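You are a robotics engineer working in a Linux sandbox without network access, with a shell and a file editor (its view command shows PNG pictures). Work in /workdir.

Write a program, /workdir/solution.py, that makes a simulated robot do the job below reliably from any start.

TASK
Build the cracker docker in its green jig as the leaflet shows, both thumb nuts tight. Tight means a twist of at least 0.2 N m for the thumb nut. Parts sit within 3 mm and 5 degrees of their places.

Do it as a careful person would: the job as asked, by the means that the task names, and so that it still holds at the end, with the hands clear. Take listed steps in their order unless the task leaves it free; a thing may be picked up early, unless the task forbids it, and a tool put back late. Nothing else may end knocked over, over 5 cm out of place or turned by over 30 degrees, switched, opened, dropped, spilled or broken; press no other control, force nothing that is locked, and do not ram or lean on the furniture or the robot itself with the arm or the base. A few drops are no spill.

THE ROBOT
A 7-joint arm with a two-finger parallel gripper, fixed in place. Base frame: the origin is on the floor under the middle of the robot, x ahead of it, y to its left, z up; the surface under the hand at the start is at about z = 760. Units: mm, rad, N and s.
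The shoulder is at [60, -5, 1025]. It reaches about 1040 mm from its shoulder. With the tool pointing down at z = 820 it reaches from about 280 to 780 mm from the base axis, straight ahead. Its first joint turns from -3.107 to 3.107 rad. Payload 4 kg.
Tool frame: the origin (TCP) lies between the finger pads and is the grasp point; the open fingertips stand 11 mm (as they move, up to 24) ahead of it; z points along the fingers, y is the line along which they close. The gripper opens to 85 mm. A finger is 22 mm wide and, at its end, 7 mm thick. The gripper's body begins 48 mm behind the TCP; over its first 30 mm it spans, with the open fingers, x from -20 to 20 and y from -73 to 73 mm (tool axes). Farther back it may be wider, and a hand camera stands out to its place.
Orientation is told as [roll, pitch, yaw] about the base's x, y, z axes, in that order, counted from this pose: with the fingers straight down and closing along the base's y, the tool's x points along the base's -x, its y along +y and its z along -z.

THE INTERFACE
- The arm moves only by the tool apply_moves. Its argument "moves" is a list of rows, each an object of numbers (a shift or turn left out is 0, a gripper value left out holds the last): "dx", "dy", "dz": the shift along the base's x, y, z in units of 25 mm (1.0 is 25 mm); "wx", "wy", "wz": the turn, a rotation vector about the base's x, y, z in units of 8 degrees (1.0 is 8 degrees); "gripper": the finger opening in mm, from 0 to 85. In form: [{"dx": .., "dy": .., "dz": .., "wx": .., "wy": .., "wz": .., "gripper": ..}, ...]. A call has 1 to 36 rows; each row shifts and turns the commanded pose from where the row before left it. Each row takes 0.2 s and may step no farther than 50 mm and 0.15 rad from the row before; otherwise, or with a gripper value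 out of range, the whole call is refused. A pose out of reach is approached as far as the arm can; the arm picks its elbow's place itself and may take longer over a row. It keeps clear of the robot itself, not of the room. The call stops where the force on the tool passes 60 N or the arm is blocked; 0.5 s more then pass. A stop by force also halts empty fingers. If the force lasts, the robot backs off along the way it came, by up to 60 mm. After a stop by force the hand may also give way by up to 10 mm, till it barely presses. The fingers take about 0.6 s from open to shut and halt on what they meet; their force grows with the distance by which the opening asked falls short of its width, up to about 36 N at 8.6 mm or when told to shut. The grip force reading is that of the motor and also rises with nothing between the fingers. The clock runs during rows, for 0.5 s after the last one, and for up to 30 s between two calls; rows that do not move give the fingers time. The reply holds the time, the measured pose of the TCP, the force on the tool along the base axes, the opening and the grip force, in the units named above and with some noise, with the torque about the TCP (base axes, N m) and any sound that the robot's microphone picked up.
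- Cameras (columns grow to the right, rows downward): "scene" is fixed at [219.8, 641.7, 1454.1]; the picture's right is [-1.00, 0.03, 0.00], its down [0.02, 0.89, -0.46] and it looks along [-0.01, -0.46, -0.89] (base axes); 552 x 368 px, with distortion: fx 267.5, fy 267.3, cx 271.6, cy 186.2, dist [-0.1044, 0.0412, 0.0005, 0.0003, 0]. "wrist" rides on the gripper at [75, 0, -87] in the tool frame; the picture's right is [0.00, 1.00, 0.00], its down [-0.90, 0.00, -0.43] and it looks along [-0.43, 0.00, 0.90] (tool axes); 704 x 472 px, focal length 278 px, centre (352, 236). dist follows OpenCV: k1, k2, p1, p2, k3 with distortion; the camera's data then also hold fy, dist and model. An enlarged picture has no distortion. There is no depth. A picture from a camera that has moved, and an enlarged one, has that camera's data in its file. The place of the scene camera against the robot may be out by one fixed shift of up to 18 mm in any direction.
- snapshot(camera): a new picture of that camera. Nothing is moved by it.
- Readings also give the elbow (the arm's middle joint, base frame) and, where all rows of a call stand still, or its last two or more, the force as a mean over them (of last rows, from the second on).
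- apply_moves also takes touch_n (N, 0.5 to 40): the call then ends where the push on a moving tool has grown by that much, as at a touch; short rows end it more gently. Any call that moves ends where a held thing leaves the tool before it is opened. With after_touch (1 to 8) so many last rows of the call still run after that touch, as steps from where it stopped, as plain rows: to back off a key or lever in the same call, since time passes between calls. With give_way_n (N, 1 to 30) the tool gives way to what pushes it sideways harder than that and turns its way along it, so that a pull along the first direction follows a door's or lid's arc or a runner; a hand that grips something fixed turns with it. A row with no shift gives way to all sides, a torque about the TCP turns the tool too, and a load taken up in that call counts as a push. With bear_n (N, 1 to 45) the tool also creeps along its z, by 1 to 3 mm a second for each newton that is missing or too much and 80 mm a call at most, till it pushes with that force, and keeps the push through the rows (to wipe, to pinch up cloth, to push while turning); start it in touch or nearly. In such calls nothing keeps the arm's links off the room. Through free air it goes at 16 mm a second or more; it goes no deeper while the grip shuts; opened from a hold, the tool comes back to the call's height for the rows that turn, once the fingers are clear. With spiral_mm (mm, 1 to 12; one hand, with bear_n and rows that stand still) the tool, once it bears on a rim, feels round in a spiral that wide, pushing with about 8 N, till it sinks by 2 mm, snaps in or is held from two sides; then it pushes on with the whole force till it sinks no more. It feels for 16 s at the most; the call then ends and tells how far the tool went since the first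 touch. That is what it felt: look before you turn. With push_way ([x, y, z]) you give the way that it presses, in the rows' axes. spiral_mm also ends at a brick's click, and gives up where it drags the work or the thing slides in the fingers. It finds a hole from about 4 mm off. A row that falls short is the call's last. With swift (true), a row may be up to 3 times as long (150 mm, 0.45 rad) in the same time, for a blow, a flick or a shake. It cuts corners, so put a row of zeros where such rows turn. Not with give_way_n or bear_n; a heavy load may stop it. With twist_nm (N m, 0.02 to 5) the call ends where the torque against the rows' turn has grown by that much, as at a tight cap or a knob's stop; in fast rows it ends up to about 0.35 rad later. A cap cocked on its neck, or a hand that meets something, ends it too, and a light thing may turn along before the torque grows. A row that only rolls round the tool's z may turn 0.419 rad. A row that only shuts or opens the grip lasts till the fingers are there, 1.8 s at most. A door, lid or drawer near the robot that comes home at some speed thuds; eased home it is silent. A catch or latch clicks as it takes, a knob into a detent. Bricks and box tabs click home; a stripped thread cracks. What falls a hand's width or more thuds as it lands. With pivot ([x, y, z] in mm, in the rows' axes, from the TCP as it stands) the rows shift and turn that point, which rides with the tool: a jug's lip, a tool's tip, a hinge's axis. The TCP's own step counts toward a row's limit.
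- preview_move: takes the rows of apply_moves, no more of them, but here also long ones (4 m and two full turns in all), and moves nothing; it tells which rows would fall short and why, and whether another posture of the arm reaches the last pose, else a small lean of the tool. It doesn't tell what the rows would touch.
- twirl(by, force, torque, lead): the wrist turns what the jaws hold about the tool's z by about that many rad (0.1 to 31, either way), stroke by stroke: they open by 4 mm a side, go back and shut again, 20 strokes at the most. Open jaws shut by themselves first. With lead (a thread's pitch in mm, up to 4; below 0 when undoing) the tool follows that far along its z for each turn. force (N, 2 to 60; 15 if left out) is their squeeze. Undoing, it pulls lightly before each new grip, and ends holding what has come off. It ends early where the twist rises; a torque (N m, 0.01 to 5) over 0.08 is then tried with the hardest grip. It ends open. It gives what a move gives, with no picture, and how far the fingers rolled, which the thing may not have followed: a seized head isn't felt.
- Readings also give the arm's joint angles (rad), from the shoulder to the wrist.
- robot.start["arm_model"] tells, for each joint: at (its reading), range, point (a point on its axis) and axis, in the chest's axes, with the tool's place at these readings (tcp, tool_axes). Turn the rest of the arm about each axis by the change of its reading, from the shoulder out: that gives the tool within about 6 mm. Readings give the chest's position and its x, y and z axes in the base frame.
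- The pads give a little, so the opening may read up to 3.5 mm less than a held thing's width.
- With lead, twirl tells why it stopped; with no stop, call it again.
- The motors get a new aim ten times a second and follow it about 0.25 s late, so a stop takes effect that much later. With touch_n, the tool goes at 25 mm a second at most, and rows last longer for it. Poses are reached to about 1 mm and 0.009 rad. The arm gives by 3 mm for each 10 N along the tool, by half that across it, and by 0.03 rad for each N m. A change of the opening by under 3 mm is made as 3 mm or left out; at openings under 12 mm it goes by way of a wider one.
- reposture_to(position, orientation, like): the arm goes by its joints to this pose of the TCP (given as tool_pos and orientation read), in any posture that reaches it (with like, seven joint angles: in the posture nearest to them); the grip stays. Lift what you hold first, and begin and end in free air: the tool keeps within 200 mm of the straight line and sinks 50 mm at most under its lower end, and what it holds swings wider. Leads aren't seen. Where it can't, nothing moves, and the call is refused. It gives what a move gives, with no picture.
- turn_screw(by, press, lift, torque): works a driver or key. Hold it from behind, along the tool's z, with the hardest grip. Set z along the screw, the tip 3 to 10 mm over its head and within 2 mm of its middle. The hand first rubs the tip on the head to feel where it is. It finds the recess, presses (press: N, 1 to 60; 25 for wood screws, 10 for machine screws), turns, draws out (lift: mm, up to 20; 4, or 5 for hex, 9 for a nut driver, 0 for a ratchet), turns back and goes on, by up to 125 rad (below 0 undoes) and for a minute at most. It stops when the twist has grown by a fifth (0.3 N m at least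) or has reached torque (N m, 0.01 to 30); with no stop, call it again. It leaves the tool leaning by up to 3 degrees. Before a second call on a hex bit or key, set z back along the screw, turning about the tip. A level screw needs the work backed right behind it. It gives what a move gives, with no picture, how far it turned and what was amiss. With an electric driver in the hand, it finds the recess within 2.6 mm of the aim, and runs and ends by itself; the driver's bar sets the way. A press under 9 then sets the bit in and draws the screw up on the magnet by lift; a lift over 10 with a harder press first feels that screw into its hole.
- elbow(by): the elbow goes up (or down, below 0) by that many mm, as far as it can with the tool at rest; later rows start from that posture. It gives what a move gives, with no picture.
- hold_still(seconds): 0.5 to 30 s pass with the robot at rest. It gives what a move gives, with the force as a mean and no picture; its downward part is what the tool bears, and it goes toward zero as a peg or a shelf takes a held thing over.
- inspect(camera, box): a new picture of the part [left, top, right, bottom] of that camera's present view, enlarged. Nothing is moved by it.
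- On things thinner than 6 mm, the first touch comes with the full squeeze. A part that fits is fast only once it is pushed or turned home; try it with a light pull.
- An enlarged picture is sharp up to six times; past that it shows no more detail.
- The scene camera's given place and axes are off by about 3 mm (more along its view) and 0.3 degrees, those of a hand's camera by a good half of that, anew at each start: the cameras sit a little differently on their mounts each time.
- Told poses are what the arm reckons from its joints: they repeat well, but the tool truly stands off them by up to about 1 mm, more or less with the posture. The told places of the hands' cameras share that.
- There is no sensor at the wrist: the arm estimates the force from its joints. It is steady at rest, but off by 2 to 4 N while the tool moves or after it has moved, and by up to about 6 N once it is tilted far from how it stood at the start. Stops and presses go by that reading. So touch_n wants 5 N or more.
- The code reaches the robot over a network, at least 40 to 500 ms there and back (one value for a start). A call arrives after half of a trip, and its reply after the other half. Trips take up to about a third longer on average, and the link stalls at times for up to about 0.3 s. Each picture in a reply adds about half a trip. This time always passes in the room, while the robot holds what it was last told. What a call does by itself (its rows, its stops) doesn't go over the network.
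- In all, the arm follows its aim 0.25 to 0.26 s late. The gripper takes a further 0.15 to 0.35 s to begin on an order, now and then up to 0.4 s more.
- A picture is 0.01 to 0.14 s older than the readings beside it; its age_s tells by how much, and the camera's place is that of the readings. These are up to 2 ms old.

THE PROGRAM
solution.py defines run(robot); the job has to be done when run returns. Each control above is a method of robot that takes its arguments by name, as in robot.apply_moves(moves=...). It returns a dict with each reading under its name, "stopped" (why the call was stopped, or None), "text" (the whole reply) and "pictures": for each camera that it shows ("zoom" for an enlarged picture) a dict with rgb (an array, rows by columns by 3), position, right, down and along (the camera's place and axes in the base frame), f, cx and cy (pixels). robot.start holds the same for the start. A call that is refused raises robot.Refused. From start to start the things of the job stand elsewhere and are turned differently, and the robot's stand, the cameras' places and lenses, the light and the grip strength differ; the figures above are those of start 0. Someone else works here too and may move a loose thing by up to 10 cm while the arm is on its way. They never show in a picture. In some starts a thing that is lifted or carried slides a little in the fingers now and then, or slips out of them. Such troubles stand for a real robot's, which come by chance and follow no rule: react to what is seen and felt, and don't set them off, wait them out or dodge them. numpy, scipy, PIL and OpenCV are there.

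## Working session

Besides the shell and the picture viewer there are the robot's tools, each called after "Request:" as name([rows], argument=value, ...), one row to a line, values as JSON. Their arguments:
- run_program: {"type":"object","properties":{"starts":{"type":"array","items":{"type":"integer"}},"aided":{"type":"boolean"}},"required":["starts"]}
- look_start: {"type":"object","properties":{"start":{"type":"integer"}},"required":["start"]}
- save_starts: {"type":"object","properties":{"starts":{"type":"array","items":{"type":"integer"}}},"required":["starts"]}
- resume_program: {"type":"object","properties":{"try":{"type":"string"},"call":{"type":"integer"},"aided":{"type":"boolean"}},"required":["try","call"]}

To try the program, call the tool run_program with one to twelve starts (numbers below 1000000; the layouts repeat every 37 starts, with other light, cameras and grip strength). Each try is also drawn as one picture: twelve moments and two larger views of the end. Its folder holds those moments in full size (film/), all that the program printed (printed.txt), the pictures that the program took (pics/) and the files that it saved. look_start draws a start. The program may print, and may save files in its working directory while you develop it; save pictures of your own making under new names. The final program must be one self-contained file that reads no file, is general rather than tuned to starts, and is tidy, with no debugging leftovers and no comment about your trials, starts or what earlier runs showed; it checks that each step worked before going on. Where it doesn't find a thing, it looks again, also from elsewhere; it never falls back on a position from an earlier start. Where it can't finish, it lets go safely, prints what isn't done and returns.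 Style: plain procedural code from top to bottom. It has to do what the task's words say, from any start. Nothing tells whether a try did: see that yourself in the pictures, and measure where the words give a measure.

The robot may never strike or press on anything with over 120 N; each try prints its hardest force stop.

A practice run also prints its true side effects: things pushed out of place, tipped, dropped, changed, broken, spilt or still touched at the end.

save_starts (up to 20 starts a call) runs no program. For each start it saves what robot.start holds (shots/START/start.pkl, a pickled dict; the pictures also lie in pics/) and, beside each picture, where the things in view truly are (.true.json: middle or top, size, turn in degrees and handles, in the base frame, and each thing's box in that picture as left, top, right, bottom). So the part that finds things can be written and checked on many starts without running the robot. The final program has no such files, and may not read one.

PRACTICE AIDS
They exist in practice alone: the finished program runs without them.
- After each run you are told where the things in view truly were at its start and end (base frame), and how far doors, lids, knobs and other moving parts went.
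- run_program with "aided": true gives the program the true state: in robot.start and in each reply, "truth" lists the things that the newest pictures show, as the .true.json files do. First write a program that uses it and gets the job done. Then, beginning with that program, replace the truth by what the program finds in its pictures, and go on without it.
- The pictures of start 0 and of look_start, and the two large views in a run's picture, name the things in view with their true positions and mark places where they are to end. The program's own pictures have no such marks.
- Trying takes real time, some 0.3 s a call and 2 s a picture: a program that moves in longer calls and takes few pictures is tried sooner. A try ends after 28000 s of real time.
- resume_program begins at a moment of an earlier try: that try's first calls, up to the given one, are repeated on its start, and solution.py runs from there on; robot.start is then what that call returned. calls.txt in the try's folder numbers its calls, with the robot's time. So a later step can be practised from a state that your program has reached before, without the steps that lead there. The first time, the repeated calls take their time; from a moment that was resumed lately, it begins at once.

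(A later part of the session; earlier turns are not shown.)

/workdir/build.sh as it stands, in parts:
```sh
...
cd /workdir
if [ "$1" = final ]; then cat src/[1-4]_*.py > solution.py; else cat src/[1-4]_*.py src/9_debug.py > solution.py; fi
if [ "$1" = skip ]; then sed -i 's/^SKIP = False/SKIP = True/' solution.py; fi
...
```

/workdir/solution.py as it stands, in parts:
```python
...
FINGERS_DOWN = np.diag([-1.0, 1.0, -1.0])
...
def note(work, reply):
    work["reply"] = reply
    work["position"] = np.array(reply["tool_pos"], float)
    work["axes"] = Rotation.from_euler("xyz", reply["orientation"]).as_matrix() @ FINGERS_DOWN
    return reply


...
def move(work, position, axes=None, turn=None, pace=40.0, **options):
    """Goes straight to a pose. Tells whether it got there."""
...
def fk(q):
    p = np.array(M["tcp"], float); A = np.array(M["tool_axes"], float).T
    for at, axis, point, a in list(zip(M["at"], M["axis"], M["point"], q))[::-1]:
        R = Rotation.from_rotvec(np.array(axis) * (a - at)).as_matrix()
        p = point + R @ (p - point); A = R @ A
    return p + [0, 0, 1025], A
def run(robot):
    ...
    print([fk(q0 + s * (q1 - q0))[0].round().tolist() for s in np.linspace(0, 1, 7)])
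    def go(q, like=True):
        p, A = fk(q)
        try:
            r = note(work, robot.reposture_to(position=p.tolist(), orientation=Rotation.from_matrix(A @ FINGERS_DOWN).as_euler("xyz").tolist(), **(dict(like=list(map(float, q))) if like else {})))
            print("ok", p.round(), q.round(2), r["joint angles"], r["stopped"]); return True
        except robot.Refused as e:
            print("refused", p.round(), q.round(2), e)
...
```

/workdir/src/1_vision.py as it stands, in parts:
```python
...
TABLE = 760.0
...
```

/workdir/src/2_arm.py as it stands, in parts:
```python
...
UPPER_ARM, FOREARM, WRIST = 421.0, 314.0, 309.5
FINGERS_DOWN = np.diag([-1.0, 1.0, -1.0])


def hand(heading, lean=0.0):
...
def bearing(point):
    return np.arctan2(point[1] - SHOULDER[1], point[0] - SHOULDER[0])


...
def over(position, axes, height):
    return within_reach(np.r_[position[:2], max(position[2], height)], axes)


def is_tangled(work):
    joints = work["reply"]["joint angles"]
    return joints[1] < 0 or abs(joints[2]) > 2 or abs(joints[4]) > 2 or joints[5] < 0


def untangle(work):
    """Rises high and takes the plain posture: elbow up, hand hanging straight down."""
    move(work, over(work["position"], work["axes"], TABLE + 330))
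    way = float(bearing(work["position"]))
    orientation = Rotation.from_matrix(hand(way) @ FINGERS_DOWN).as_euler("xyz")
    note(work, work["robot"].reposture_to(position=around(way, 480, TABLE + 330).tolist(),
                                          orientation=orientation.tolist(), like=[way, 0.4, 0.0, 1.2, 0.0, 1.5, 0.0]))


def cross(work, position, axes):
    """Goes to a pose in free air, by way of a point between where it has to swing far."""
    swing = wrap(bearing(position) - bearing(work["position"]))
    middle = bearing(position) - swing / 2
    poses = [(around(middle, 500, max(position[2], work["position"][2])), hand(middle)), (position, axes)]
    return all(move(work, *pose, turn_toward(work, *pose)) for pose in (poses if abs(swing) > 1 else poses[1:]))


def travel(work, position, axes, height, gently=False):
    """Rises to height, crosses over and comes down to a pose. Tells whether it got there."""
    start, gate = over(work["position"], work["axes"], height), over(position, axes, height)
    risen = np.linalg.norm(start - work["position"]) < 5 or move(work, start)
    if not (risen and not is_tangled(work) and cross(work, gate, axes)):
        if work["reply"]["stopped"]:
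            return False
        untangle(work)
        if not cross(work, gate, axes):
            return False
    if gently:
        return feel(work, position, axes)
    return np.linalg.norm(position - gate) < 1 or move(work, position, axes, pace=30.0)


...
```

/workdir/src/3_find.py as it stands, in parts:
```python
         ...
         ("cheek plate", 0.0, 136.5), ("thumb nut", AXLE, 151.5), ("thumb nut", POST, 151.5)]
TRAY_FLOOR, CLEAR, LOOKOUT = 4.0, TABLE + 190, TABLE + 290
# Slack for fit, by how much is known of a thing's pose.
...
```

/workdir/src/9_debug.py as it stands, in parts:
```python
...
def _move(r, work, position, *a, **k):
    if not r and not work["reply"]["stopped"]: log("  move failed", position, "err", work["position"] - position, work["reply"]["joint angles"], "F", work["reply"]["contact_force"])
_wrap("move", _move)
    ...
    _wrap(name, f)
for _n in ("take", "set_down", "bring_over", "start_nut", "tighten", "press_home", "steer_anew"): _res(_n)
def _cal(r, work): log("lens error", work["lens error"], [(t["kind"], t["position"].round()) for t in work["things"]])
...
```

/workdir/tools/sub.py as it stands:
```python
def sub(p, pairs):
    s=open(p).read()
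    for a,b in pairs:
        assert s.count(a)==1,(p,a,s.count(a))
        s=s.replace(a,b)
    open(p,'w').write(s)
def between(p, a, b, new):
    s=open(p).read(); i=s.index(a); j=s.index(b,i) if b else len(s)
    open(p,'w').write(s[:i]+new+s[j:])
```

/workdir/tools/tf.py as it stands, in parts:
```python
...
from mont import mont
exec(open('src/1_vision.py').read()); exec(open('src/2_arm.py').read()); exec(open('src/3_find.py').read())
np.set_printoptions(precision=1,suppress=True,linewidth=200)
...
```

Request:
resume_program(try="020_start21", call=329, aided=true)

```text
start 21: the program ran to its end; ended at 580 s after 7 calls; force stops 0; side effects: dk guide0 is still touched; picture: runs/026_start21/film.png
truly, at the start (base frame, mm): docker jig middle [325.0, 453.0, 770.0], turned -45.0 degrees; docker frame middle [503.0, 352.0, 839.0], turned -46.0 degrees; guide wheel middle [-51.0, 698.0, 778.0], turned -44.0 degrees; pin drum middle [8.0, 641.0, 774.0], turned -44.0 degrees; fluted wheel middle [67.0, 584.0, 778.0], turned -44.0 degrees; pin drum middle [126.0, 527.0, 774.0], turned -44.0 degrees; fluted wheel middle [81.0, 716.0, 778.0], turned -44.0 degrees; pin drum middle [22.0, 773.0, 774.0], turned -44.0 degrees; fluted wheel middle [427.0, 309.0, 778.0], turned -46.0 degrees; pin drum middle [140.0, 659.0, 774.0], turned -44.0 degrees; guide wheel middle [199.0, 602.0, 778.0], turned -44.0 degrees; spacer sleeve middle [362.0, 260.0, 789.0], turned -46.0 degrees; spacer sleeve middle [407.0, 213.0, 789.0], turned -46.0 degrees; docker handle middle [529.0, 202.0, 779.0], turned -46.0 degrees; cheek plate middle [614.0, 237.0, 776.0], turned -46.0 degrees; thumb nut middle [459.0, 160.0, 771.0], turned -46.0 degrees
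truly, at the end (base frame, mm): docker jig middle [325.0, 453.0, 770.0], turned -45.0 degrees; docker frame middle [323.0, 454.0, 849.0], turned -45.0 degrees; guide wheel middle [-17.0, 658.0, 1078.0], turned -61.0 degrees; pin drum middle [304.0, 473.0, 829.0], turned 136.0 degrees; fluted wheel middle [304.0, 473.0, 844.0], turned 141.0 degrees; pin drum middle [304.0, 473.0, 859.0], turned 148.0 degrees; fluted wheel middle [304.0, 473.0, 814.0], turned -156.0 degrees; pin drum middle [304.0, 473.0, 800.0], turned 176.0 degrees; fluted wheel middle [304.0, 473.0, 874.0], turned -152.0 degrees; pin drum middle [304.0, 473.0, 889.0], turned -80.0 degrees; guide wheel middle [304.0, 473.0, 785.0], turned -123.0 degrees; spacer sleeve middle [362.0, 260.0, 789.0], turned -46.0 degrees; spacer sleeve middle [407.0, 213.0, 789.0], turned -46.0 degrees; docker handle middle [529.0, 202.0, 779.0], turned -46.0 degrees; cheek plate middle [614.0, 237.0, 776.0], turned -46.0 degrees; thumb nut middle [459.0, 160.0, 771.0], turned -46.0 degrees
before [-16.3 649.  967.3] [1.693, 0.496, 0.047, 1.792, 2.358, -0.113, -2.316] True
True None [ -15.7  649.1 1089.5] [1.656, 0.346, -0.002, 1.581, 3.005, -0.443, -2.964]
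[[-15.0, 649.0, 1091.0], [-30.0, 726.0, 1206.0], [43.0, 757.0, 1292.0], [141.0, 734.0, 1295.0], [185.0, 670.0, 1219.0], [132.0, 583.0, 1128.0], [2.0, 488.0, 1094.0]]
refused [   2.  488. 1094.] [1.69 0.4  0.   1.2  0.   1.5  0.  ] it found no way there; nothing moved
refused [-1.000e+00  7.480e+02  1.258e+03] [ 1.66  0.36 -0.    1.49  2.25  0.04 -2.22] it found no way there; nothing moved
refused [ 141.  734. 1295.] [ 1.67  0.37 -0.    1.39  1.5   0.53 -1.48] it found no way there; nothing moved
refused [ 171.  628. 1171.] [ 1.68  0.39 -0.    1.3   0.75  1.01 -0.74] it found no way there; nothing moved
refused [   2.  488. 1094.] [1.69 0.4  0.   1.2  0.   1.5  0.  ] it found no way there; nothing moved
```

```bash
cd /workdir && python - <<'E'
s=open('solution.py').read()
i=s.index("    def go(q")
s=s[:i]+'''    for s in np.linspace(0, 1, 9)[1:]:
        q = q0 + s * (q1 - q0); p, A = fk(q)
        try:
            r = note(work, robot.reposture_to(position=p.tolist(), orientation=Rotation.from_matrix(A @ FINGERS_DOWN).as_euler("xyz").tolist(), like=q.tolist()))
            print("ok", p.round(), q.round(2), r["joint angles"], r["stopped"])
        except robot.Refused as e:
            ok = move(work, p, A)
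            print("moved", ok, p.round(), q.round(2), work["reply"]["joint angles"], work["reply"]["stopped"])
'''
open('solution.py','w').write(s)
E
```

```text
(no output)
```

Request:
resume_program(try="020_start21", call=329, aided=true)

```text
start 21: the program ran to its end; ended at 597 s after 14 calls; force stops 0; side effects: dk guide0 is still touched; picture: runs/027_start21/film.png
truly, at the start (base frame, mm): docker jig middle [325.0, 453.0, 770.0], turned -45.0 degrees; docker frame middle [503.0, 352.0, 839.0], turned -46.0 degrees; guide wheel middle [-51.0, 698.0, 778.0], turned -44.0 degrees; pin drum middle [8.0, 641.0, 774.0], turned -44.0 degrees; fluted wheel middle [67.0, 584.0, 778.0], turned -44.0 degrees; pin drum middle [126.0, 527.0, 774.0], turned -44.0 degrees; fluted wheel middle [81.0, 716.0, 778.0], turned -44.0 degrees; pin drum middle [22.0, 773.0, 774.0], turned -44.0 degrees; fluted wheel middle [427.0, 309.0, 778.0], turned -46.0 degrees; pin drum middle [140.0, 659.0, 774.0], turned -44.0 degrees; guide wheel middle [199.0, 602.0, 778.0], turned -44.0 degrees; spacer sleeve middle [362.0, 260.0, 789.0], turned -46.0 degrees; spacer sleeve middle [407.0, 213.0, 789.0], turned -46.0 degrees; docker handle middle [529.0, 202.0, 779.0], turned -46.0 degrees; cheek plate middle [614.0, 237.0, 776.0], turned -46.0 degrees; thumb nut middle [459.0, 160.0, 771.0], turned -46.0 degrees
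truly, at the end (base frame, mm): docker jig middle [325.0, 453.0, 770.0], turned -45.0 degrees; docker frame middle [323.0, 454.0, 849.0], turned -45.0 degrees; guide wheel middle [2.0, 487.0, 1079.0], turned -63.0 degrees; pin drum middle [304.0, 473.0, 829.0], turned 136.0 degrees; fluted wheel middle [304.0, 473.0, 844.0], turned 141.0 degrees; pin drum middle [304.0, 473.0, 859.0], turned 148.0 degrees; fluted wheel middle [304.0, 473.0, 814.0], turned -156.0 degrees; pin drum middle [304.0, 473.0, 800.0], turned 176.0 degrees; fluted wheel middle [304.0, 473.0, 874.0], turned -152.0 degrees; pin drum middle [304.0, 473.0, 889.0], turned -80.0 degrees; guide wheel middle [304.0, 473.0, 785.0], turned -123.0 degrees; spacer sleeve middle [362.0, 260.0, 789.0], turned -46.0 degrees; spacer sleeve middle [407.0, 213.0, 789.0], turned -46.0 degrees; docker handle middle [529.0, 202.0, 779.0], turned -46.0 degrees; cheek plate middle [614.0, 237.0, 776.0], turned -46.0 degrees; thumb nut middle [459.0, 160.0, 771.0], turned -46.0 degrees
before [-16.3 649.  967.3] [1.693, 0.496, 0.047, 1.792, 2.358, -0.113, -2.316] True
True None [ -16.4  649.  1089.6] [1.66, 0.346, 0.0, 1.581, 3.005, -0.443, -2.964]
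[[-17.0, 649.0, 1091.0], [-31.0, 726.0, 1206.0], [42.0, 757.0, 1292.0], [139.0, 734.0, 1295.0], [184.0, 670.0, 1219.0], [131.0, 583.0, 1128.0], [1.0, 487.0, 1094.0]]
moved True [ -37.  710. 1177.] [ 1.66  0.35  0.    1.53  2.63 -0.2  -2.59] [1.646, 0.353, -0.023, 1.532, 2.655, -0.199, -2.613] None
ok [  -3.  748. 1258.] [ 1.67  0.36  0.    1.49  2.25  0.04 -2.22] [1.648, 0.36, -0.024, 1.48, 2.072, 0.042, -2.033] None
ok [  67.  756. 1302.] [ 1.67  0.37  0.    1.44  1.88  0.29 -1.85] [1.618, 0.368, -0.077, 1.44, 1.895, 0.307, -1.847] None
ok [ 139.  734. 1295.] [ 1.67  0.37  0.    1.39  1.5   0.53 -1.48] [1.641, 0.374, -0.049, 1.391, 1.529, 0.543, -1.492] None
moved True [ 181.  689. 1243.] [ 1.68  0.38  0.    1.34  1.13  0.77 -1.11] [1.6, 0.384, -0.117, 1.34, 1.183, 0.806, -1.138] None
moved True [ 170.  628. 1171.] [ 1.68  0.39  0.    1.3   0.75  1.01 -0.74] [1.539, 0.403, -0.227, 1.279, 0.86, 1.079, -0.798] None
moved True [ 104.  559. 1112.] [ 1.68  0.39  0.    1.25  0.38  1.26 -0.37] [1.459, 0.415, -0.367, 1.244, 0.546, 1.306, -0.487] None
ok [1.000e+00 4.870e+02 1.094e+03] [1.69 0.4  0.   1.2  0.   1.5  0.  ] [1.667, 0.401, -0.035, 1.199, 0.016, 1.499, -0.012] None
```

```bash
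cd /workdir && python - <<'E'
import sys; sys.path.insert(0,'tools')
from sub import sub, between
between('src/2_arm.py','def untangle(work):','def cross(','''def tool_at(work, joints):
    """The tool's pose at these joint angles."""
    model = work["robot"].start["arm_model"]
    position, axes = np.array(model["tcp"]), np.array(model["tool_axes"]).T
    for angle, at, point, axis in reversed(list(zip(joints, model["at"], model["point"], model["axis"]))):
        turn = Rotation.from_rotvec((angle - at) * np.array(axis)).as_matrix()
        position, axes = point + turn @ (position - point), turn @ axes
    return position + work["reply"]["chest position"], axes


def untangle(work):
    """Rises high and unwinds the joints, bit by bit, to the plain posture: elbow up, hand hanging straight down."""
    move(work, over(work["position"], work["axes"], TABLE + 330))
    plain = [bearing(work["position"]), 0.4, 0.0, 1.2, 0.0, 1.5, 0.0]
    for joints in np.linspace(work["reply"]["joint angles"], plain, 9)[1:]:
        position, axes = tool_at(work, joints)
        position[2] = max(position[2], LOOKOUT)
        orientation = Rotation.from_matrix(axes @ FINGERS_DOWN).as_euler("xyz")
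        try:
            note(work, work["robot"].reposture_to(position=position.tolist(), orientation=orientation.tolist(),
                                                  like=joints.tolist()))
        except work["robot"].Refused:
            move(work, position, axes)


''')
sub('src/2_arm.py',[
('''    if not (risen and not is_tangled(work) and cross(work, gate, axes)):
        if work["reply"]["stopped"]:
''','''    if is_tangled(work) or not (risen and cross(work, gate, axes)):
        if work["reply"]["stopped"] and not is_tangled(work):
'''),
('''FINGERS_DOWN = np.diag([-1.0, 1.0, -1.0])
''','''FINGERS_DOWN = np.diag([-1.0, 1.0, -1.0])
CLEAR, LOOKOUT = TABLE + 190, TABLE + 290
'''),
])
sub('src/3_find.py',[('TRAY_FLOOR, CLEAR, LOOKOUT = 4.0, TABLE + 190, TABLE + 290','TRAY_FLOOR = 4.0')])
sub('src/9_debug.py',[('"press_home", "steer_anew")','"press_home", "steer_anew", "untangle")'),
('''if not r and not work["reply"]["stopped"]: log''','''if not r and "force" not in (work["reply"]["stopped"] or ""): log''')])
E
./build.sh && awk 'length>120' src/[1-4]*.py
```

```text
1254 solution.py
```

Request:
run_program(starts=[56,58,60,61,66,68,70,71,72,73,38,40])

```text
start 56: the program ran to its end; ended at 1120 s after 453 calls; force stops 0; side effects: none; picture: runs/028_start56/film.png
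truly, at the start (base frame, mm): docker jig middle [467.0, 382.0, 770.0], turned -45.0 degrees; docker frame middle [653.0, 269.0, 839.0], turned -45.0 degrees; guide wheel middle [100.0, 590.0, 778.0], turned -41.0 degrees; pin drum middle [162.0, 537.0, 774.0], turned -41.0 degrees; fluted wheel middle [224.0, 483.0, 778.0], turned -41.0 degrees; pin drum middle [286.0, 430.0, 774.0], turned -41.0 degrees; fluted wheel middle [230.0, 615.0, 778.0], turned -41.0 degrees; pin drum middle [168.0, 669.0, 774.0], turned -41.0 degrees; fluted wheel middle [578.0, 224.0, 778.0], turned -45.0 degrees; pin drum middle [292.0, 562.0, 774.0], turned -41.0 degrees; guide wheel middle [354.0, 508.0, 778.0], turned -41.0 degrees; spacer sleeve middle [514.0, 175.0, 789.0], turned -45.0 degrees; spacer sleeve middle [560.0, 129.0, 789.0], turned -45.0 degrees; docker handle middle [682.0, 120.0, 779.0], turned -45.0 degrees; cheek plate middle [766.0, 156.0, 776.0], turned -45.0 degrees; thumb nut middle [613.0, 76.0, 771.0], turned -45.0 degrees
truly, at the end (base frame, mm): docker jig middle [467.0, 382.0, 770.0], turned -45.0 degrees; docker frame middle [465.0, 384.0, 849.0], turned -46.0 degrees; guide wheel middle [446.0, 403.0, 785.0], turned -133.0 degrees; pin drum middle [446.0, 403.0, 859.0], turned -125.0 degrees; fluted wheel middle [446.0, 403.0, 874.0], turned 162.0 degrees; pin drum middle [446.0, 403.0, 889.0], turned 170.0 degrees; fluted wheel middle [446.0, 403.0, 814.0], turned -121.0 degrees; pin drum middle [446.0, 403.0, 800.0], turned -154.0 degrees; fluted wheel middle [446.0, 403.0, 844.0], turned -154.0 degrees; pin drum middle [446.0, 403.0, 829.0], turned -116.0 degrees; guide wheel middle [446.0, 403.0, 904.0], turned -107.0 degrees; spacer sleeve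 middle [488.0, 360.0, 885.0], turned -121.0 degrees; spacer sleeve middle [488.0, 360.0, 805.0], turned -113.0 degrees; docker handle middle [525.0, 322.0, 843.0], turned -46.0 degrees; cheek plate middle [465.0, 384.0, 914.0], turned -46.0 degrees; thumb nut middle [488.0, 360.0, 924.0], turned 108.0 degrees
The docker is built and both thumb nuts are tight.

start 58: the program ran to its end; ended at 1235 s after 430 calls; force stops 0; side effects: none; picture: runs/028_start58/film.png
truly, at the start (base frame, mm): docker jig middle [325.0, 453.0, 770.0], turned -45.0 degrees; docker frame middle [503.0, 352.0, 839.0], turned -46.0 degrees; guide wheel middle [-51.0, 698.0, 778.0], turned -44.0 degrees; pin drum middle [8.0, 641.0, 774.0], turned -44.0 degrees; fluted wheel middle [67.0, 584.0, 778.0], turned -44.0 degrees; pin drum middle [126.0, 527.0, 774.0], turned -44.0 degrees; fluted wheel middle [81.0, 716.0, 778.0], turned -44.0 degrees; pin drum middle [22.0, 773.0, 774.0], turned -44.0 degrees; fluted wheel middle [427.0, 309.0, 778.0], turned -46.0 degrees; pin drum middle [140.0, 659.0, 774.0], turned -44.0 degrees; guide wheel middle [199.0, 602.0, 778.0], turned -44.0 degrees; spacer sleeve middle [362.0, 260.0, 789.0], turned -46.0 degrees; spacer sleeve middle [407.0, 213.0, 789.0], turned -46.0 degrees; docker handle middle [529.0, 202.0, 779.0], turned -46.0 degrees; cheek plate middle [614.0, 237.0, 776.0], turned -46.0 degrees; thumb nut middle [459.0, 160.0, 771.0], turned -46.0 degrees
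truly, at the end (base frame, mm): docker jig middle [325.0, 453.0, 770.0], turned -45.0 degrees; docker frame middle [323.0, 455.0, 849.0], turned -46.0 degrees; guide wheel middle [304.0, 475.0, 785.0], turned -165.0 degrees; pin drum middle [304.0, 474.0, 859.0], turned -146.0 degrees; fluted wheel middle [304.0, 474.0, 844.0], turned 140.0 degrees; fluted wheel middle [304.0, 474.0, 814.0], turned -158.0 degrees; fluted wheel middle [303.0, 474.0, 874.0], turned -172.0 degrees; guide wheel middle [304.0, 474.0, 904.0], turned 152.0 degrees; spacer sleeve middle [346.0, 431.0, 886.0], turned 48.0 degrees; spacer sleeve middle [345.0, 432.0, 805.0], turned 65.0 degrees; docker handle middle [383.0, 393.0, 843.0], turned -46.0 degrees; cheek plate middle [323.0, 454.0, 914.0], turned -46.0 degrees; thumb nut middle [346.0, 431.0, 924.0], turned 91.0 degrees; thumb nut middle [304.0, 474.0, 924.0], turned 92.0 degrees; sponge middle [431.0, 523.0, 776.0]; wheel tray middle [74.0, 650.0, 769.0], turned -44.0 degrees
The docker is built and both thumb nuts are tight.

start 60: the program ran to its end; ended at 1666 s after 444 calls; force stops 0; side effects: none; picture: runs/028_start60/film.png
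truly, at the start (base frame, mm): docker jig middle [419.0, 313.0, 770.0], turned 168.0 degrees; docker frame middle [618.0, 234.0, 839.0], turned -45.0 degrees; guide wheel middle [70.0, 543.0, 778.0], turned -44.0 degrees; pin drum middle [129.0, 486.0, 774.0], turned -44.0 degrees; fluted wheel middle [188.0, 429.0, 778.0], turned -44.0 degrees; pin drum middle [246.0, 371.0, 774.0], turned -44.0 degrees; fluted wheel middle [202.0, 560.0, 778.0], turned -44.0 degrees; pin drum middle [143.0, 618.0, 774.0], turned -44.0 degrees; fluted wheel middle [542.0, 189.0, 778.0], turned -45.0 degrees; pin drum middle [260.0, 503.0, 774.0], turned -44.0 degrees; guide wheel middle [319.0, 446.0, 778.0], turned -44.0 degrees; spacer sleeve middle [479.0, 139.0, 789.0], turned -45.0 degrees; spacer sleeve middle [525.0, 94.0, 789.0], turned -45.0 degrees; docker handle middle [647.0, 84.0, 779.0], turned -45.0 degrees; cheek plate middle [731.0, 120.0, 776.0], turned -45.0 degrees; thumb nut middle [578.0, 41.0, 771.0], turned -45.0 degrees
truly, at the end (base frame, mm): docker jig middle [419.0, 313.0, 770.0], turned 168.0 degrees; docker frame middle [426.0, 289.0, 856.0], turned 167.0 degrees; guide wheel middle [453.0, 283.0, 791.0], turned 72.0 degrees; pin drum middle [452.0, 283.0, 865.0], turned -23.0 degrees; fluted wheel middle [452.0, 283.0, 880.0], turned 105.0 degrees; pin drum middle [452.0, 283.0, 895.0], turned 95.0 degrees; fluted wheel middle [452.0, 283.0, 821.0], turned 5.0 degrees; pin drum middle [453.0, 283.0, 806.0], turned 58.0 degrees; fluted wheel middle [452.0, 283.0, 850.0], turned 56.0 degrees; pin drum middle [452.0, 283.0, 835.0], turned 72.0 degrees; guide wheel middle [452.0, 283.0, 910.0], turned 98.0 degrees; spacer sleeve middle [394.0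, 297.0, 892.0], turned 97.0 degrees; spacer sleeve middle [394.0, 297.0, 811.0], turned 106.0 degrees; docker handle middle [342.0, 309.0, 849.0], turned 167.0 degrees; cheek plate middle [426.0, 289.0, 920.0], turned 166.0 degrees; thumb nut middle [394.0, 297.0, 931.0], turned 88.0 degrees
Not finished: the first thumb nut isn't found tight. Parts not fitted: []

start 61: the program ran to its end; ended at 1175 s after 462 calls; force stops 0; side effects: none; picture: runs/028_start61/film.png
truly, at the start (base frame, mm): docker jig middle [431.0, 347.0, 770.0], turned -45.0 degrees; docker frame middle [619.0, 235.0, 839.0], turned -44.0 degrees; guide wheel middle [52.0, 572.0, 778.0], turned -37.0 degrees; pin drum middle [118.0, 523.0, 774.0], turned -37.0 degrees; fluted wheel middle [183.0, 473.0, 778.0], turned -37.0 degrees; pin drum middle [248.0, 423.0, 774.0], turned -37.0 degrees; fluted wheel middle [180.0, 605.0, 778.0], turned -37.0 degrees; pin drum middle [115.0, 655.0, 774.0], turned -37.0 degrees; fluted wheel middle [544.0, 188.0, 778.0], turned -44.0 degrees; pin drum middle [246.0, 556.0, 774.0], turned -37.0 degrees; guide wheel middle [311.0, 506.0, 778.0], turned -37.0 degrees; spacer sleeve middle [481.0, 138.0, 789.0], turned -44.0 degrees; spacer sleeve middle [528.0, 93.0, 789.0], turned -44.0 degrees; docker handle middle [651.0, 86.0, 779.0], turned -44.0 degrees; cheek plate middle [734.0, 124.0, 776.0], turned -44.0 degrees; thumb nut middle [582.0, 41.0, 771.0], turned -44.0 degrees
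truly, at the end (base frame, mm): docker jig middle [431.0, 347.0, 770.0], turned -45.0 degrees; docker frame middle [429.0, 348.0, 849.0], turned -46.0 degrees; guide wheel middle [410.0, 368.0, 785.0], turned -137.0 degrees; pin drum middle [411.0, 368.0, 859.0], turned -126.0 degrees; fluted wheel middle [411.0, 368.0, 874.0], turned -118.0 degrees; pin drum middle [411.0, 368.0, 889.0], turned 170.0 degrees; fluted wheel middle [410.0, 368.0, 814.0], turned -121.0 degrees; pin drum middle [411.0, 368.0, 800.0], turned -131.0 degrees; fluted wheel middle [411.0, 368.0, 844.0], turned -152.0 degrees; pin drum middle [411.0, 368.0, 829.0], turned -118.0 degrees; guide wheel middle [411.0, 368.0, 904.0], turned -108.0 degrees; spacer sleeve middle [452.0, 325.0, 885.0], turned -111.0 degrees; spacer sleeve middle [452.0, 325.0, 805.0], turned -102.0 degrees; docker handle middle [490.0, 287.0, 843.0], turned -46.0 degrees; cheek plate middle [429.0, 348.0, 914.0], turned -46.0 degrees; thumb nut middle [452.0, 325.0, 924.0], turned 101.0 degrees
The docker is built and both thumb nuts are tight.

start 66: the program ran to its end; ended at 1292 s after 465 calls; force stops 0; side effects: none; picture: runs/028_start66/film.png
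truly, at the start (base frame, mm): docker jig middle [271.0, 359.0, 770.0], turned 34.0 degrees; docker frame middle [464.0, 319.0, 839.0], turned -45.0 degrees; guide wheel middle [-51.0, 617.0, 778.0], turned -45.0 degrees; pin drum middle [7.0, 559.0, 774.0], turned -45.0 degrees; fluted wheel middle [64.0, 501.0, 778.0], turned -45.0 degrees; pin drum middle [122.0, 442.0, 774.0], turned -45.0 degrees; fluted wheel middle [81.0, 632.0, 778.0], turned -45.0 degrees; pin drum middle [23.0, 690.0, 774.0], turned -45.0 degrees; fluted wheel middle [389.0, 275.0, 778.0], turned -45.0 degrees; pin drum middle [138.0, 574.0, 774.0], turned -45.0 degrees; guide wheel middle [196.0, 515.0, 778.0], turned -45.0 degrees; spacer sleeve middle [325.0, 225.0, 789.0], turned -45.0 degrees; spacer sleeve middle [371.0, 179.0, 789.0], turned -45.0 degrees; docker handle middle [494.0, 170.0, 779.0], turned -45.0 degrees; cheek plate middle [578.0, 207.0, 776.0], turned -45.0 degrees; thumb nut middle [424.0, 126.0, 771.0], turned -45.0 degrees
truly, at the end (base frame, mm): docker jig middle [271.0, 359.0, 770.0], turned 34.0 degrees; docker frame middle [269.0, 358.0, 849.0], turned 34.0 degrees; guide wheel middle [247.0, 343.0, 785.0], turned -139.0 degrees; pin drum middle [247.0, 342.0, 829.0], turned 153.0 degrees; fluted wheel middle [247.0, 342.0, 844.0], turned 158.0 degrees; pin drum middle [247.0, 342.0, 859.0], turned -94.0 degrees; fluted wheel middle [247.0, 342.0, 814.0], turned -121.0 degrees; pin drum middle [247.0, 342.0, 889.0], turned 96.0 degrees; fluted wheel middle [247.0, 342.0, 874.0], turned 170.0 degrees; pin drum middle [247.0, 342.0, 800.0], turned -114.0 degrees; guide wheel middle [247.0, 342.0, 904.0], turned -102.0 degrees; spacer sleeve middle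 [297.0, 376.0, 885.0], turned -38.0 degrees; spacer sleeve middle [296.0, 376.0, 805.0], turned -31.0 degrees; docker handle middle [341.0, 406.0, 843.0], turned 34.0 degrees; cheek plate middle [269.0, 358.0, 914.0], turned 34.0 degrees; thumb nut middle [247.0, 343.0, 924.0], turned 94.0 degrees
The docker is built and both thumb nuts are tight.

start 68: the program ran to its end; ended at 1475 s after 508 calls; force stops 0; side effects: none; picture: runs/028_start68/film.png
truly, at the start (base frame, mm): docker jig middle [415.0, 405.0, 770.0], turned -60.0 degrees; docker frame middle [615.0, 314.0, 839.0], turned -47.0 degrees; guide wheel middle [60.0, 667.0, 778.0], turned -43.0 degrees; pin drum middle [119.0, 610.0, 774.0], turned -43.0 degrees; fluted wheel middle [179.0, 554.0, 778.0], turned -43.0 degrees; pin drum middle [239.0, 498.0, 774.0], turned -43.0 degrees; fluted wheel middle [191.0, 686.0, 778.0], turned -43.0 degrees; pin drum middle [131.0, 742.0, 774.0], turned -43.0 degrees; fluted wheel middle [538.0, 272.0, 778.0], turned -47.0 degrees; pin drum middle [250.0, 630.0, 774.0], turned -43.0 degrees; guide wheel middle [310.0, 574.0, 778.0], turned -43.0 degrees; spacer sleeve middle [472.0, 225.0, 789.0], turned -47.0 degrees; spacer sleeve middle [516.0, 177.0, 789.0], turned -47.0 degrees; docker handle middle [638.0, 163.0, 779.0], turned -47.0 degrees; cheek plate middle [724.0, 196.0, 776.0], turned -47.0 degrees; thumb nut middle [567.0, 122.0, 771.0], turned -47.0 degrees
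truly, at the end (base frame, mm): docker jig middle [415.0, 405.0, 770.0], turned -60.0 degrees; docker frame middle [413.0, 408.0, 849.0], turned -61.0 degrees; guide wheel middle [400.0, 432.0, 785.0], turned 151.0 degrees; pin drum middle [400.0, 431.0, 859.0], turned -147.0 degrees; fluted wheel middle [399.0, 432.0, 844.0], turned 144.0 degrees; fluted wheel middle [400.0, 431.0, 814.0], turned -164.0 degrees; pin drum middle [400.0, 432.0, 800.0], turned 171.0 degrees; fluted wheel middle [400.0, 432.0, 874.0], turned 143.0 degrees; pin drum middle [400.0, 431.0, 829.0], turned -158.0 degrees; guide wheel middle [400.0, 432.0, 904.0], turned 155.0 degrees; spacer sleeve middle [429.0, 379.0, 885.0], turned 12.0 degrees; spacer sleeve middle [429.0, 380.0, 805.0], turned 37.0 degrees; docker handle middle [456.0, 334.0, 843.0], turned -61.0 degrees; cheek plate middle [413.0, 408.0, 914.0], turned -61.0 degrees; thumb nut middle [400.0, 432.0, 924.0], turned 84.0 degrees; thumb nut middle [615.0, 71.0, 771.0], turned -47.0 degrees
Not finished: the thumb nut is neither home nor lying about. Parts not fitted: ['thumb nut', 'thumb nut']

start 70: the program ran to its end; ended at 1300 s after 528 calls; force stops 0; side effects: none; picture: runs/028_start70/film.png
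truly, at the start (base frame, mm): docker jig middle [325.0, 382.0, 770.0], turned -45.0 degrees; docker frame middle [512.0, 269.0, 839.0], turned -45.0 degrees; guide wheel middle [-74.0, 612.0, 778.0], turned -45.0 degrees; pin drum middle [-16.0, 555.0, 774.0], turned -45.0 degrees; fluted wheel middle [42.0, 497.0, 778.0], turned -45.0 degrees; pin drum middle [100.0, 439.0, 774.0], turned -45.0 degrees; fluted wheel middle [57.0, 628.0, 778.0], turned -45.0 degrees; pin drum middle [-1.0, 686.0, 774.0], turned -45.0 degrees; fluted wheel middle [436.0, 224.0, 778.0], turned -45.0 degrees; pin drum middle [115.0, 571.0, 774.0], turned -45.0 degrees; guide wheel middle [173.0, 513.0, 778.0], turned -45.0 degrees; spacer sleeve middle [373.0, 175.0, 789.0], turned -45.0 degrees; spacer sleeve middle [419.0, 129.0, 789.0], turned -45.0 degrees; docker handle middle [541.0, 120.0, 779.0], turned -45.0 degrees; cheek plate middle [625.0, 156.0, 776.0], turned -45.0 degrees; thumb nut middle [472.0, 76.0, 771.0], turned -45.0 degrees
truly, at the end (base frame, mm): docker jig middle [325.0, 382.0, 770.0], turned -45.0 degrees; docker frame middle [323.0, 384.0, 849.0], turned -46.0 degrees; guide wheel middle [304.0, 403.0, 785.0], turned -155.0 degrees; pin drum middle [304.0, 403.0, 859.0], turned -153.0 degrees; fluted wheel middle [304.0, 403.0, 844.0], turned -142.0 degrees; fluted wheel middle [304.0, 403.0, 814.0], turned 139.0 degrees; fluted wheel middle [304.0, 403.0, 874.0], turned 171.0 degrees; guide wheel middle [304.0, 403.0, 904.0], turned -126.0 degrees; spacer sleeve middle [345.0, 361.0, 805.0], turned 65.0 degrees; spacer sleeve middle [346.0, 360.0, 885.0], turned 64.0 degrees; docker handle middle [383.0, 323.0, 843.0], turned -46.0 degrees; cheek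 plate middle [323.0, 384.0, 914.0], turned -46.0 degrees; thumb nut middle [346.0, 360.0, 924.0], turned -162.0 degrees; thumb nut middle [304.0, 403.0, 924.0], turned 108.0 degrees; sponge middle [431.0, 453.0, 776.0]; teaspoon middle [283.0, 703.0, 795.0], turned 81.0 degrees
The docker is built and both thumb nuts are tight.

start 71: the program ran to its end; ended at 1195 s after 462 calls; force stops 0; side effects: none; picture: runs/028_start71/film.png
truly, at the start (base frame, mm): docker jig middle [436.0, 337.0, 770.0], turned 4.0 degrees; docker frame middle [650.0, 272.0, 839.0], turned -46.0 degrees; guide wheel middle [119.0, 613.0, 778.0], turned -50.0 degrees; pin drum middle [172.0, 550.0, 774.0], turned -50.0 degrees; fluted wheel middle [225.0, 488.0, 778.0], turned -50.0 degrees; pin drum middle [278.0, 425.0, 774.0], turned -50.0 degrees; fluted wheel middle [251.0, 618.0, 778.0], turned -50.0 degrees; pin drum middle [198.0, 680.0, 774.0], turned -50.0 degrees; fluted wheel middle [574.0, 229.0, 778.0], turned -46.0 degrees; pin drum middle [304.0, 555.0, 774.0], turned -50.0 degrees; guide wheel middle [357.0, 492.0, 778.0], turned -50.0 degrees; spacer sleeve middle [510.0, 180.0, 789.0], turned -46.0 degrees; spacer sleeve middle [555.0, 133.0, 789.0], turned -46.0 degrees; docker handle middle [677.0, 123.0, 779.0], turned -46.0 degrees; cheek plate middle [762.0, 158.0, 776.0], turned -46.0 degrees; thumb nut middle [608.0, 80.0, 771.0], turned -46.0 degrees
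truly, at the end (base frame, mm): docker jig middle [436.0, 337.0, 770.0], turned 4.0 degrees; docker frame middle [434.0, 337.0, 849.0], turned 4.0 degrees; guide wheel middle [407.0, 335.0, 785.0], turned -175.0 degrees; pin drum middle [407.0, 336.0, 859.0], turned -85.0 degrees; fluted wheel middle [407.0, 336.0, 874.0], turned -159.0 degrees; pin drum middle [407.0, 336.0, 889.0], turned -149.0 degrees; fluted wheel middle [407.0, 335.0, 814.0], turned -80.0 degrees; pin drum middle [407.0, 336.0, 800.0], turned -104.0 degrees; fluted wheel middle [407.0, 336.0, 844.0], turned -106.0 degrees; pin drum middle [407.0, 336.0, 829.0], turned -72.0 degrees; guide wheel middle [407.0, 336.0, 904.0], turned -68.0 degrees; docker handle middle [519.0, 343.0, 843.0], turned 4.0 degrees; cheek plate middle [434.0, 337.0, 914.0], turned 3.0 degrees; thumb nut middle [407.0, 336.0, 924.0], turned 89.0 degrees; thumb nut middle [467.0, 339.0, 924.0], turned 97.0 degrees; sponge middle [573.0, 453.0, 776.0]
The docker is built and both thumb nuts are tight.

start 72: the program ran to its end; ended at 799 s after 427 calls; force stops 0; side effects: none; picture: runs/028_start72/film.png
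truly, at the start (base frame, mm): docker jig middle [390.0, 457.0, 770.0], turned 31.0 degrees; docker frame middle [656.0, 336.0, 839.0], turned -45.0 degrees; guide wheel middle [65.0, 716.0, 778.0], turned -46.0 degrees; pin drum middle [122.0, 657.0, 774.0], turned -46.0 degrees; fluted wheel middle [179.0, 598.0, 778.0], turned -46.0 degrees; pin drum middle [236.0, 539.0, 774.0], turned -46.0 degrees; fluted wheel middle [196.0, 730.0, 778.0], turned -46.0 degrees; pin drum middle [139.0, 788.0, 774.0], turned -46.0 degrees; fluted wheel middle [580.0, 292.0, 778.0], turned -45.0 degrees; pin drum middle [253.0, 671.0, 774.0], turned -46.0 degrees; guide wheel middle [310.0, 612.0, 778.0], turned -46.0 degrees; spacer sleeve middle [516.0, 243.0, 789.0], turned -45.0 degrees; spacer sleeve middle [562.0, 196.0, 789.0], turned -45.0 degrees; docker handle middle [684.0, 186.0, 779.0], turned -45.0 degrees; cheek plate middle [769.0, 222.0, 776.0], turned -45.0 degrees; thumb nut middle [615.0, 143.0, 771.0], turned -45.0 degrees
truly, at the end (base frame, mm): docker jig middle [390.0, 457.0, 770.0], turned 31.0 degrees; docker frame middle [387.0, 455.0, 849.0], turned 31.0 degrees; guide wheel middle [364.0, 441.0, 785.0], turned -102.0 degrees; pin drum middle [364.0, 441.0, 859.0], turned -117.0 degrees; fluted wheel middle [364.0, 441.0, 844.0], turned -52.0 degrees; pin drum middle [363.0, 441.0, 889.0], turned -45.0 degrees; fluted wheel middle [363.0, 441.0, 814.0], turned -114.0 degrees; pin drum middle [364.0, 441.0, 800.0], turned -119.0 degrees; fluted wheel middle [364.0, 441.0, 874.0], turned -81.0 degrees; pin drum middle [363.0, 441.0, 829.0], turned -111.0 degrees; guide wheel middle [363.0, 441.0, 904.0], turned -62.0 degrees; spacer sleeve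 middle [414.0, 472.0, 805.0], turned -38.0 degrees; spacer sleeve middle [564.0, 195.0, 789.0], turned -45.0 degrees; docker handle middle [610.0, 204.0, 779.0], turned -28.0 degrees; cheek plate middle [769.0, 222.0, 776.0], turned -45.0 degrees; thumb nut middle [615.0, 143.0, 771.0], turned -45.0 degrees
Not finished: the handle can't be put in its place. Parts not fitted: ['handle', 'sleeve', 'cheek plate', 'thumb nut', 'thumb nut']

start 73: the program ran to its end; ended at 1168 s after 457 calls; force stops 0; side effects: none; picture: runs/028_start73/film.png
truly, at the start (base frame, mm): docker jig middle [307.0, 407.0, 770.0], turned 35.0 degrees; docker frame middle [583.0, 270.0, 839.0], turned -46.0 degrees; guide wheel middle [1.0, 637.0, 778.0], turned -46.0 degrees; pin drum middle [58.0, 578.0, 774.0], turned -46.0 degrees; fluted wheel middle [115.0, 520.0, 778.0], turned -46.0 degrees; pin drum middle [172.0, 461.0, 774.0], turned -46.0 degrees; fluted wheel middle [132.0, 651.0, 778.0], turned -46.0 degrees; pin drum middle [75.0, 710.0, 774.0], turned -46.0 degrees; fluted wheel middle [507.0, 227.0, 778.0], turned -46.0 degrees; pin drum middle [189.0, 592.0, 774.0], turned -46.0 degrees; guide wheel middle [247.0, 533.0, 778.0], turned -46.0 degrees; spacer sleeve middle [442.0, 178.0, 789.0], turned -46.0 degrees; spacer sleeve middle [488.0, 132.0, 789.0], turned -46.0 degrees; docker handle middle [610.0, 121.0, 779.0], turned -46.0 degrees; cheek plate middle [695.0, 155.0, 776.0], turned -46.0 degrees; thumb nut middle [540.0, 78.0, 771.0], turned -46.0 degrees
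truly, at the end (base frame, mm): docker jig middle [307.0, 407.0, 770.0], turned 35.0 degrees; docker frame middle [305.0, 405.0, 849.0], turned 34.0 degrees; guide wheel middle [283.0, 390.0, 785.0], turned -113.0 degrees; pin drum middle [283.0, 390.0, 859.0], turned 173.0 degrees; fluted wheel middle [283.0, 390.0, 844.0], turned -96.0 degrees; pin drum middle [283.0, 390.0, 889.0], turned -88.0 degrees; fluted wheel middle [283.0, 390.0, 814.0], turned -115.0 degrees; pin drum middle [283.0, 390.0, 800.0], turned -160.0 degrees; fluted wheel middle [283.0, 390.0, 874.0], turned -41.0 degrees; pin drum middle [283.0, 390.0, 829.0], turned -169.0 degrees; guide wheel middle [283.0, 390.0, 904.0], turned -82.0 degrees; spacer sleeve middle [332.0, 423.0, 805.0], turned -40.0 degrees; spacer sleeve middle [333.0, 424.0, 885.0], turned -33.0 degrees; docker handle middle [377.0, 453.0, 843.0], turned 34.0 degrees; cheek plate middle [305.0, 405.0, 914.0], turned 34.0 degrees; thumb nut middle [333.0, 424.0, 924.0], turned 105.0 degrees
The docker is built and both thumb nuts are tight.

start 38: the program ran to its end; ended at 1233 s after 540 calls; force stops 0; side effects: none; picture: runs/028_start38/film.png
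truly, at the start (base frame, mm): docker jig middle [396.0, 382.0, 770.0], turned -45.0 degrees; docker frame middle [598.0, 257.0, 839.0], turned -43.0 degrees; guide wheel middle [17.0, 644.0, 778.0], turned -50.0 degrees; pin drum middle [70.0, 581.0, 774.0], turned -50.0 degrees; fluted wheel middle [123.0, 518.0, 778.0], turned -50.0 degrees; pin drum middle [176.0, 456.0, 774.0], turned -50.0 degrees; fluted wheel middle [149.0, 648.0, 778.0], turned -50.0 degrees; pin drum middle [96.0, 711.0, 774.0], turned -50.0 degrees; fluted wheel middle [524.0, 210.0, 778.0], turned -43.0 degrees; pin drum middle [202.0, 586.0, 774.0], turned -50.0 degrees; guide wheel middle [255.0, 523.0, 778.0], turned -50.0 degrees; spacer sleeve middle [462.0, 158.0, 789.0], turned -43.0 degrees; spacer sleeve middle [509.0, 114.0, 789.0], turned -43.0 degrees; docker handle middle [632.0, 109.0, 779.0], turned -43.0 degrees; cheek plate middle [715.0, 148.0, 776.0], turned -43.0 degrees; thumb nut middle [564.0, 63.0, 771.0], turned -43.0 degrees
truly, at the end (base frame, mm): docker jig middle [396.0, 382.0, 770.0], turned -45.0 degrees; docker frame middle [394.0, 384.0, 849.0], turned -44.0 degrees; guide wheel middle [374.0, 403.0, 785.0], turned -150.0 degrees; pin drum middle [374.0, 403.0, 859.0], turned -148.0 degrees; fluted wheel middle [374.0, 403.0, 844.0], turned -147.0 degrees; pin drum middle [374.0, 403.0, 889.0], turned 150.0 degrees; fluted wheel middle [375.0, 403.0, 814.0], turned -155.0 degrees; pin drum middle [374.0, 403.0, 800.0], turned 157.0 degrees; fluted wheel middle [374.0, 403.0, 874.0], turned -152.0 degrees; pin drum middle [374.0, 403.0, 829.0], turned -130.0 degrees; guide wheel middle [374.0, 403.0, 904.0], turned -123.0 degrees; spacer sleeve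 middle [418.0, 361.0, 885.0], turned 69.0 degrees; spacer sleeve middle [417.0, 361.0, 805.0], turned 80.0 degrees; docker handle middle [456.0, 325.0, 843.0], turned -44.0 degrees; cheek plate middle [393.0, 385.0, 914.0], turned -44.0 degrees; thumb nut middle [417.0, 361.0, 924.0], turned 103.0 degrees
The docker is built and both thumb nuts are tight.

start 40: the program ran to its end; ended at 1172 s after 434 calls; force stops 0; side effects: none; picture: runs/028_start40/film.png
truly, at the start (base frame, mm): docker jig middle [381.0, 271.0, 770.0], turned 73.0 degrees; docker frame middle [583.0, 198.0, 839.0], turned -45.0 degrees; guide wheel middle [55.0, 517.0, 778.0], turned -46.0 degrees; pin drum middle [113.0, 458.0, 774.0], turned -46.0 degrees; fluted wheel middle [170.0, 400.0, 778.0], turned -46.0 degrees; pin drum middle [228.0, 341.0, 774.0], turned -46.0 degrees; fluted wheel middle [187.0, 531.0, 778.0], turned -46.0 degrees; pin drum middle [130.0, 589.0, 774.0], turned -46.0 degrees; fluted wheel middle [507.0, 154.0, 778.0], turned -45.0 degrees; pin drum middle [245.0, 472.0, 774.0], turned -46.0 degrees; guide wheel middle [302.0, 414.0, 778.0], turned -46.0 degrees; spacer sleeve middle [443.0, 104.0, 789.0], turned -45.0 degrees; spacer sleeve middle [489.0, 58.0, 789.0], turned -45.0 degrees; docker handle middle [612.0, 49.0, 779.0], turned -45.0 degrees; cheek plate middle [696.0, 85.0, 776.0], turned -45.0 degrees; thumb nut middle [542.0, 5.0, 771.0], turned -45.0 degrees
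truly, at the end (base frame, mm): docker jig middle [381.0, 271.0, 770.0], turned 73.0 degrees; docker frame middle [380.0, 268.0, 849.0], turned 72.0 degrees; guide wheel middle [372.0, 242.0, 785.0], turned 16.0 degrees; pin drum middle [371.0, 242.0, 859.0], turned -58.0 degrees; fluted wheel middle [371.0, 242.0, 874.0], turned 50.0 degrees; pin drum middle [371.0, 242.0, 889.0], turned 62.0 degrees; fluted wheel middle [372.0, 242.0, 814.0], turned 29.0 degrees; pin drum middle [371.0, 242.0, 800.0], turned -58.0 degrees; fluted wheel middle [372.0, 242.0, 844.0], turned 5.0 degrees; pin drum middle [371.0, 242.0, 829.0], turned 39.0 degrees; guide wheel middle [371.0, 242.0, 904.0], turned 46.0 degrees; spacer sleeve middle [390.0, 299.0, 886.0], turned 7.0 degrees; docker handle middle [407.0, 349.0, 843.0], turned 72.0 degrees; cheek plate middle [380.0, 267.0, 914.0], turned 71.0 degrees; thumb nut middle [390.0, 299.0, 924.0], turned 97.0 degrees; thumb nut middle [372.0, 242.0, 924.0], turned 103.0 degrees
The docker is built and both thumb nuts are tight.
```

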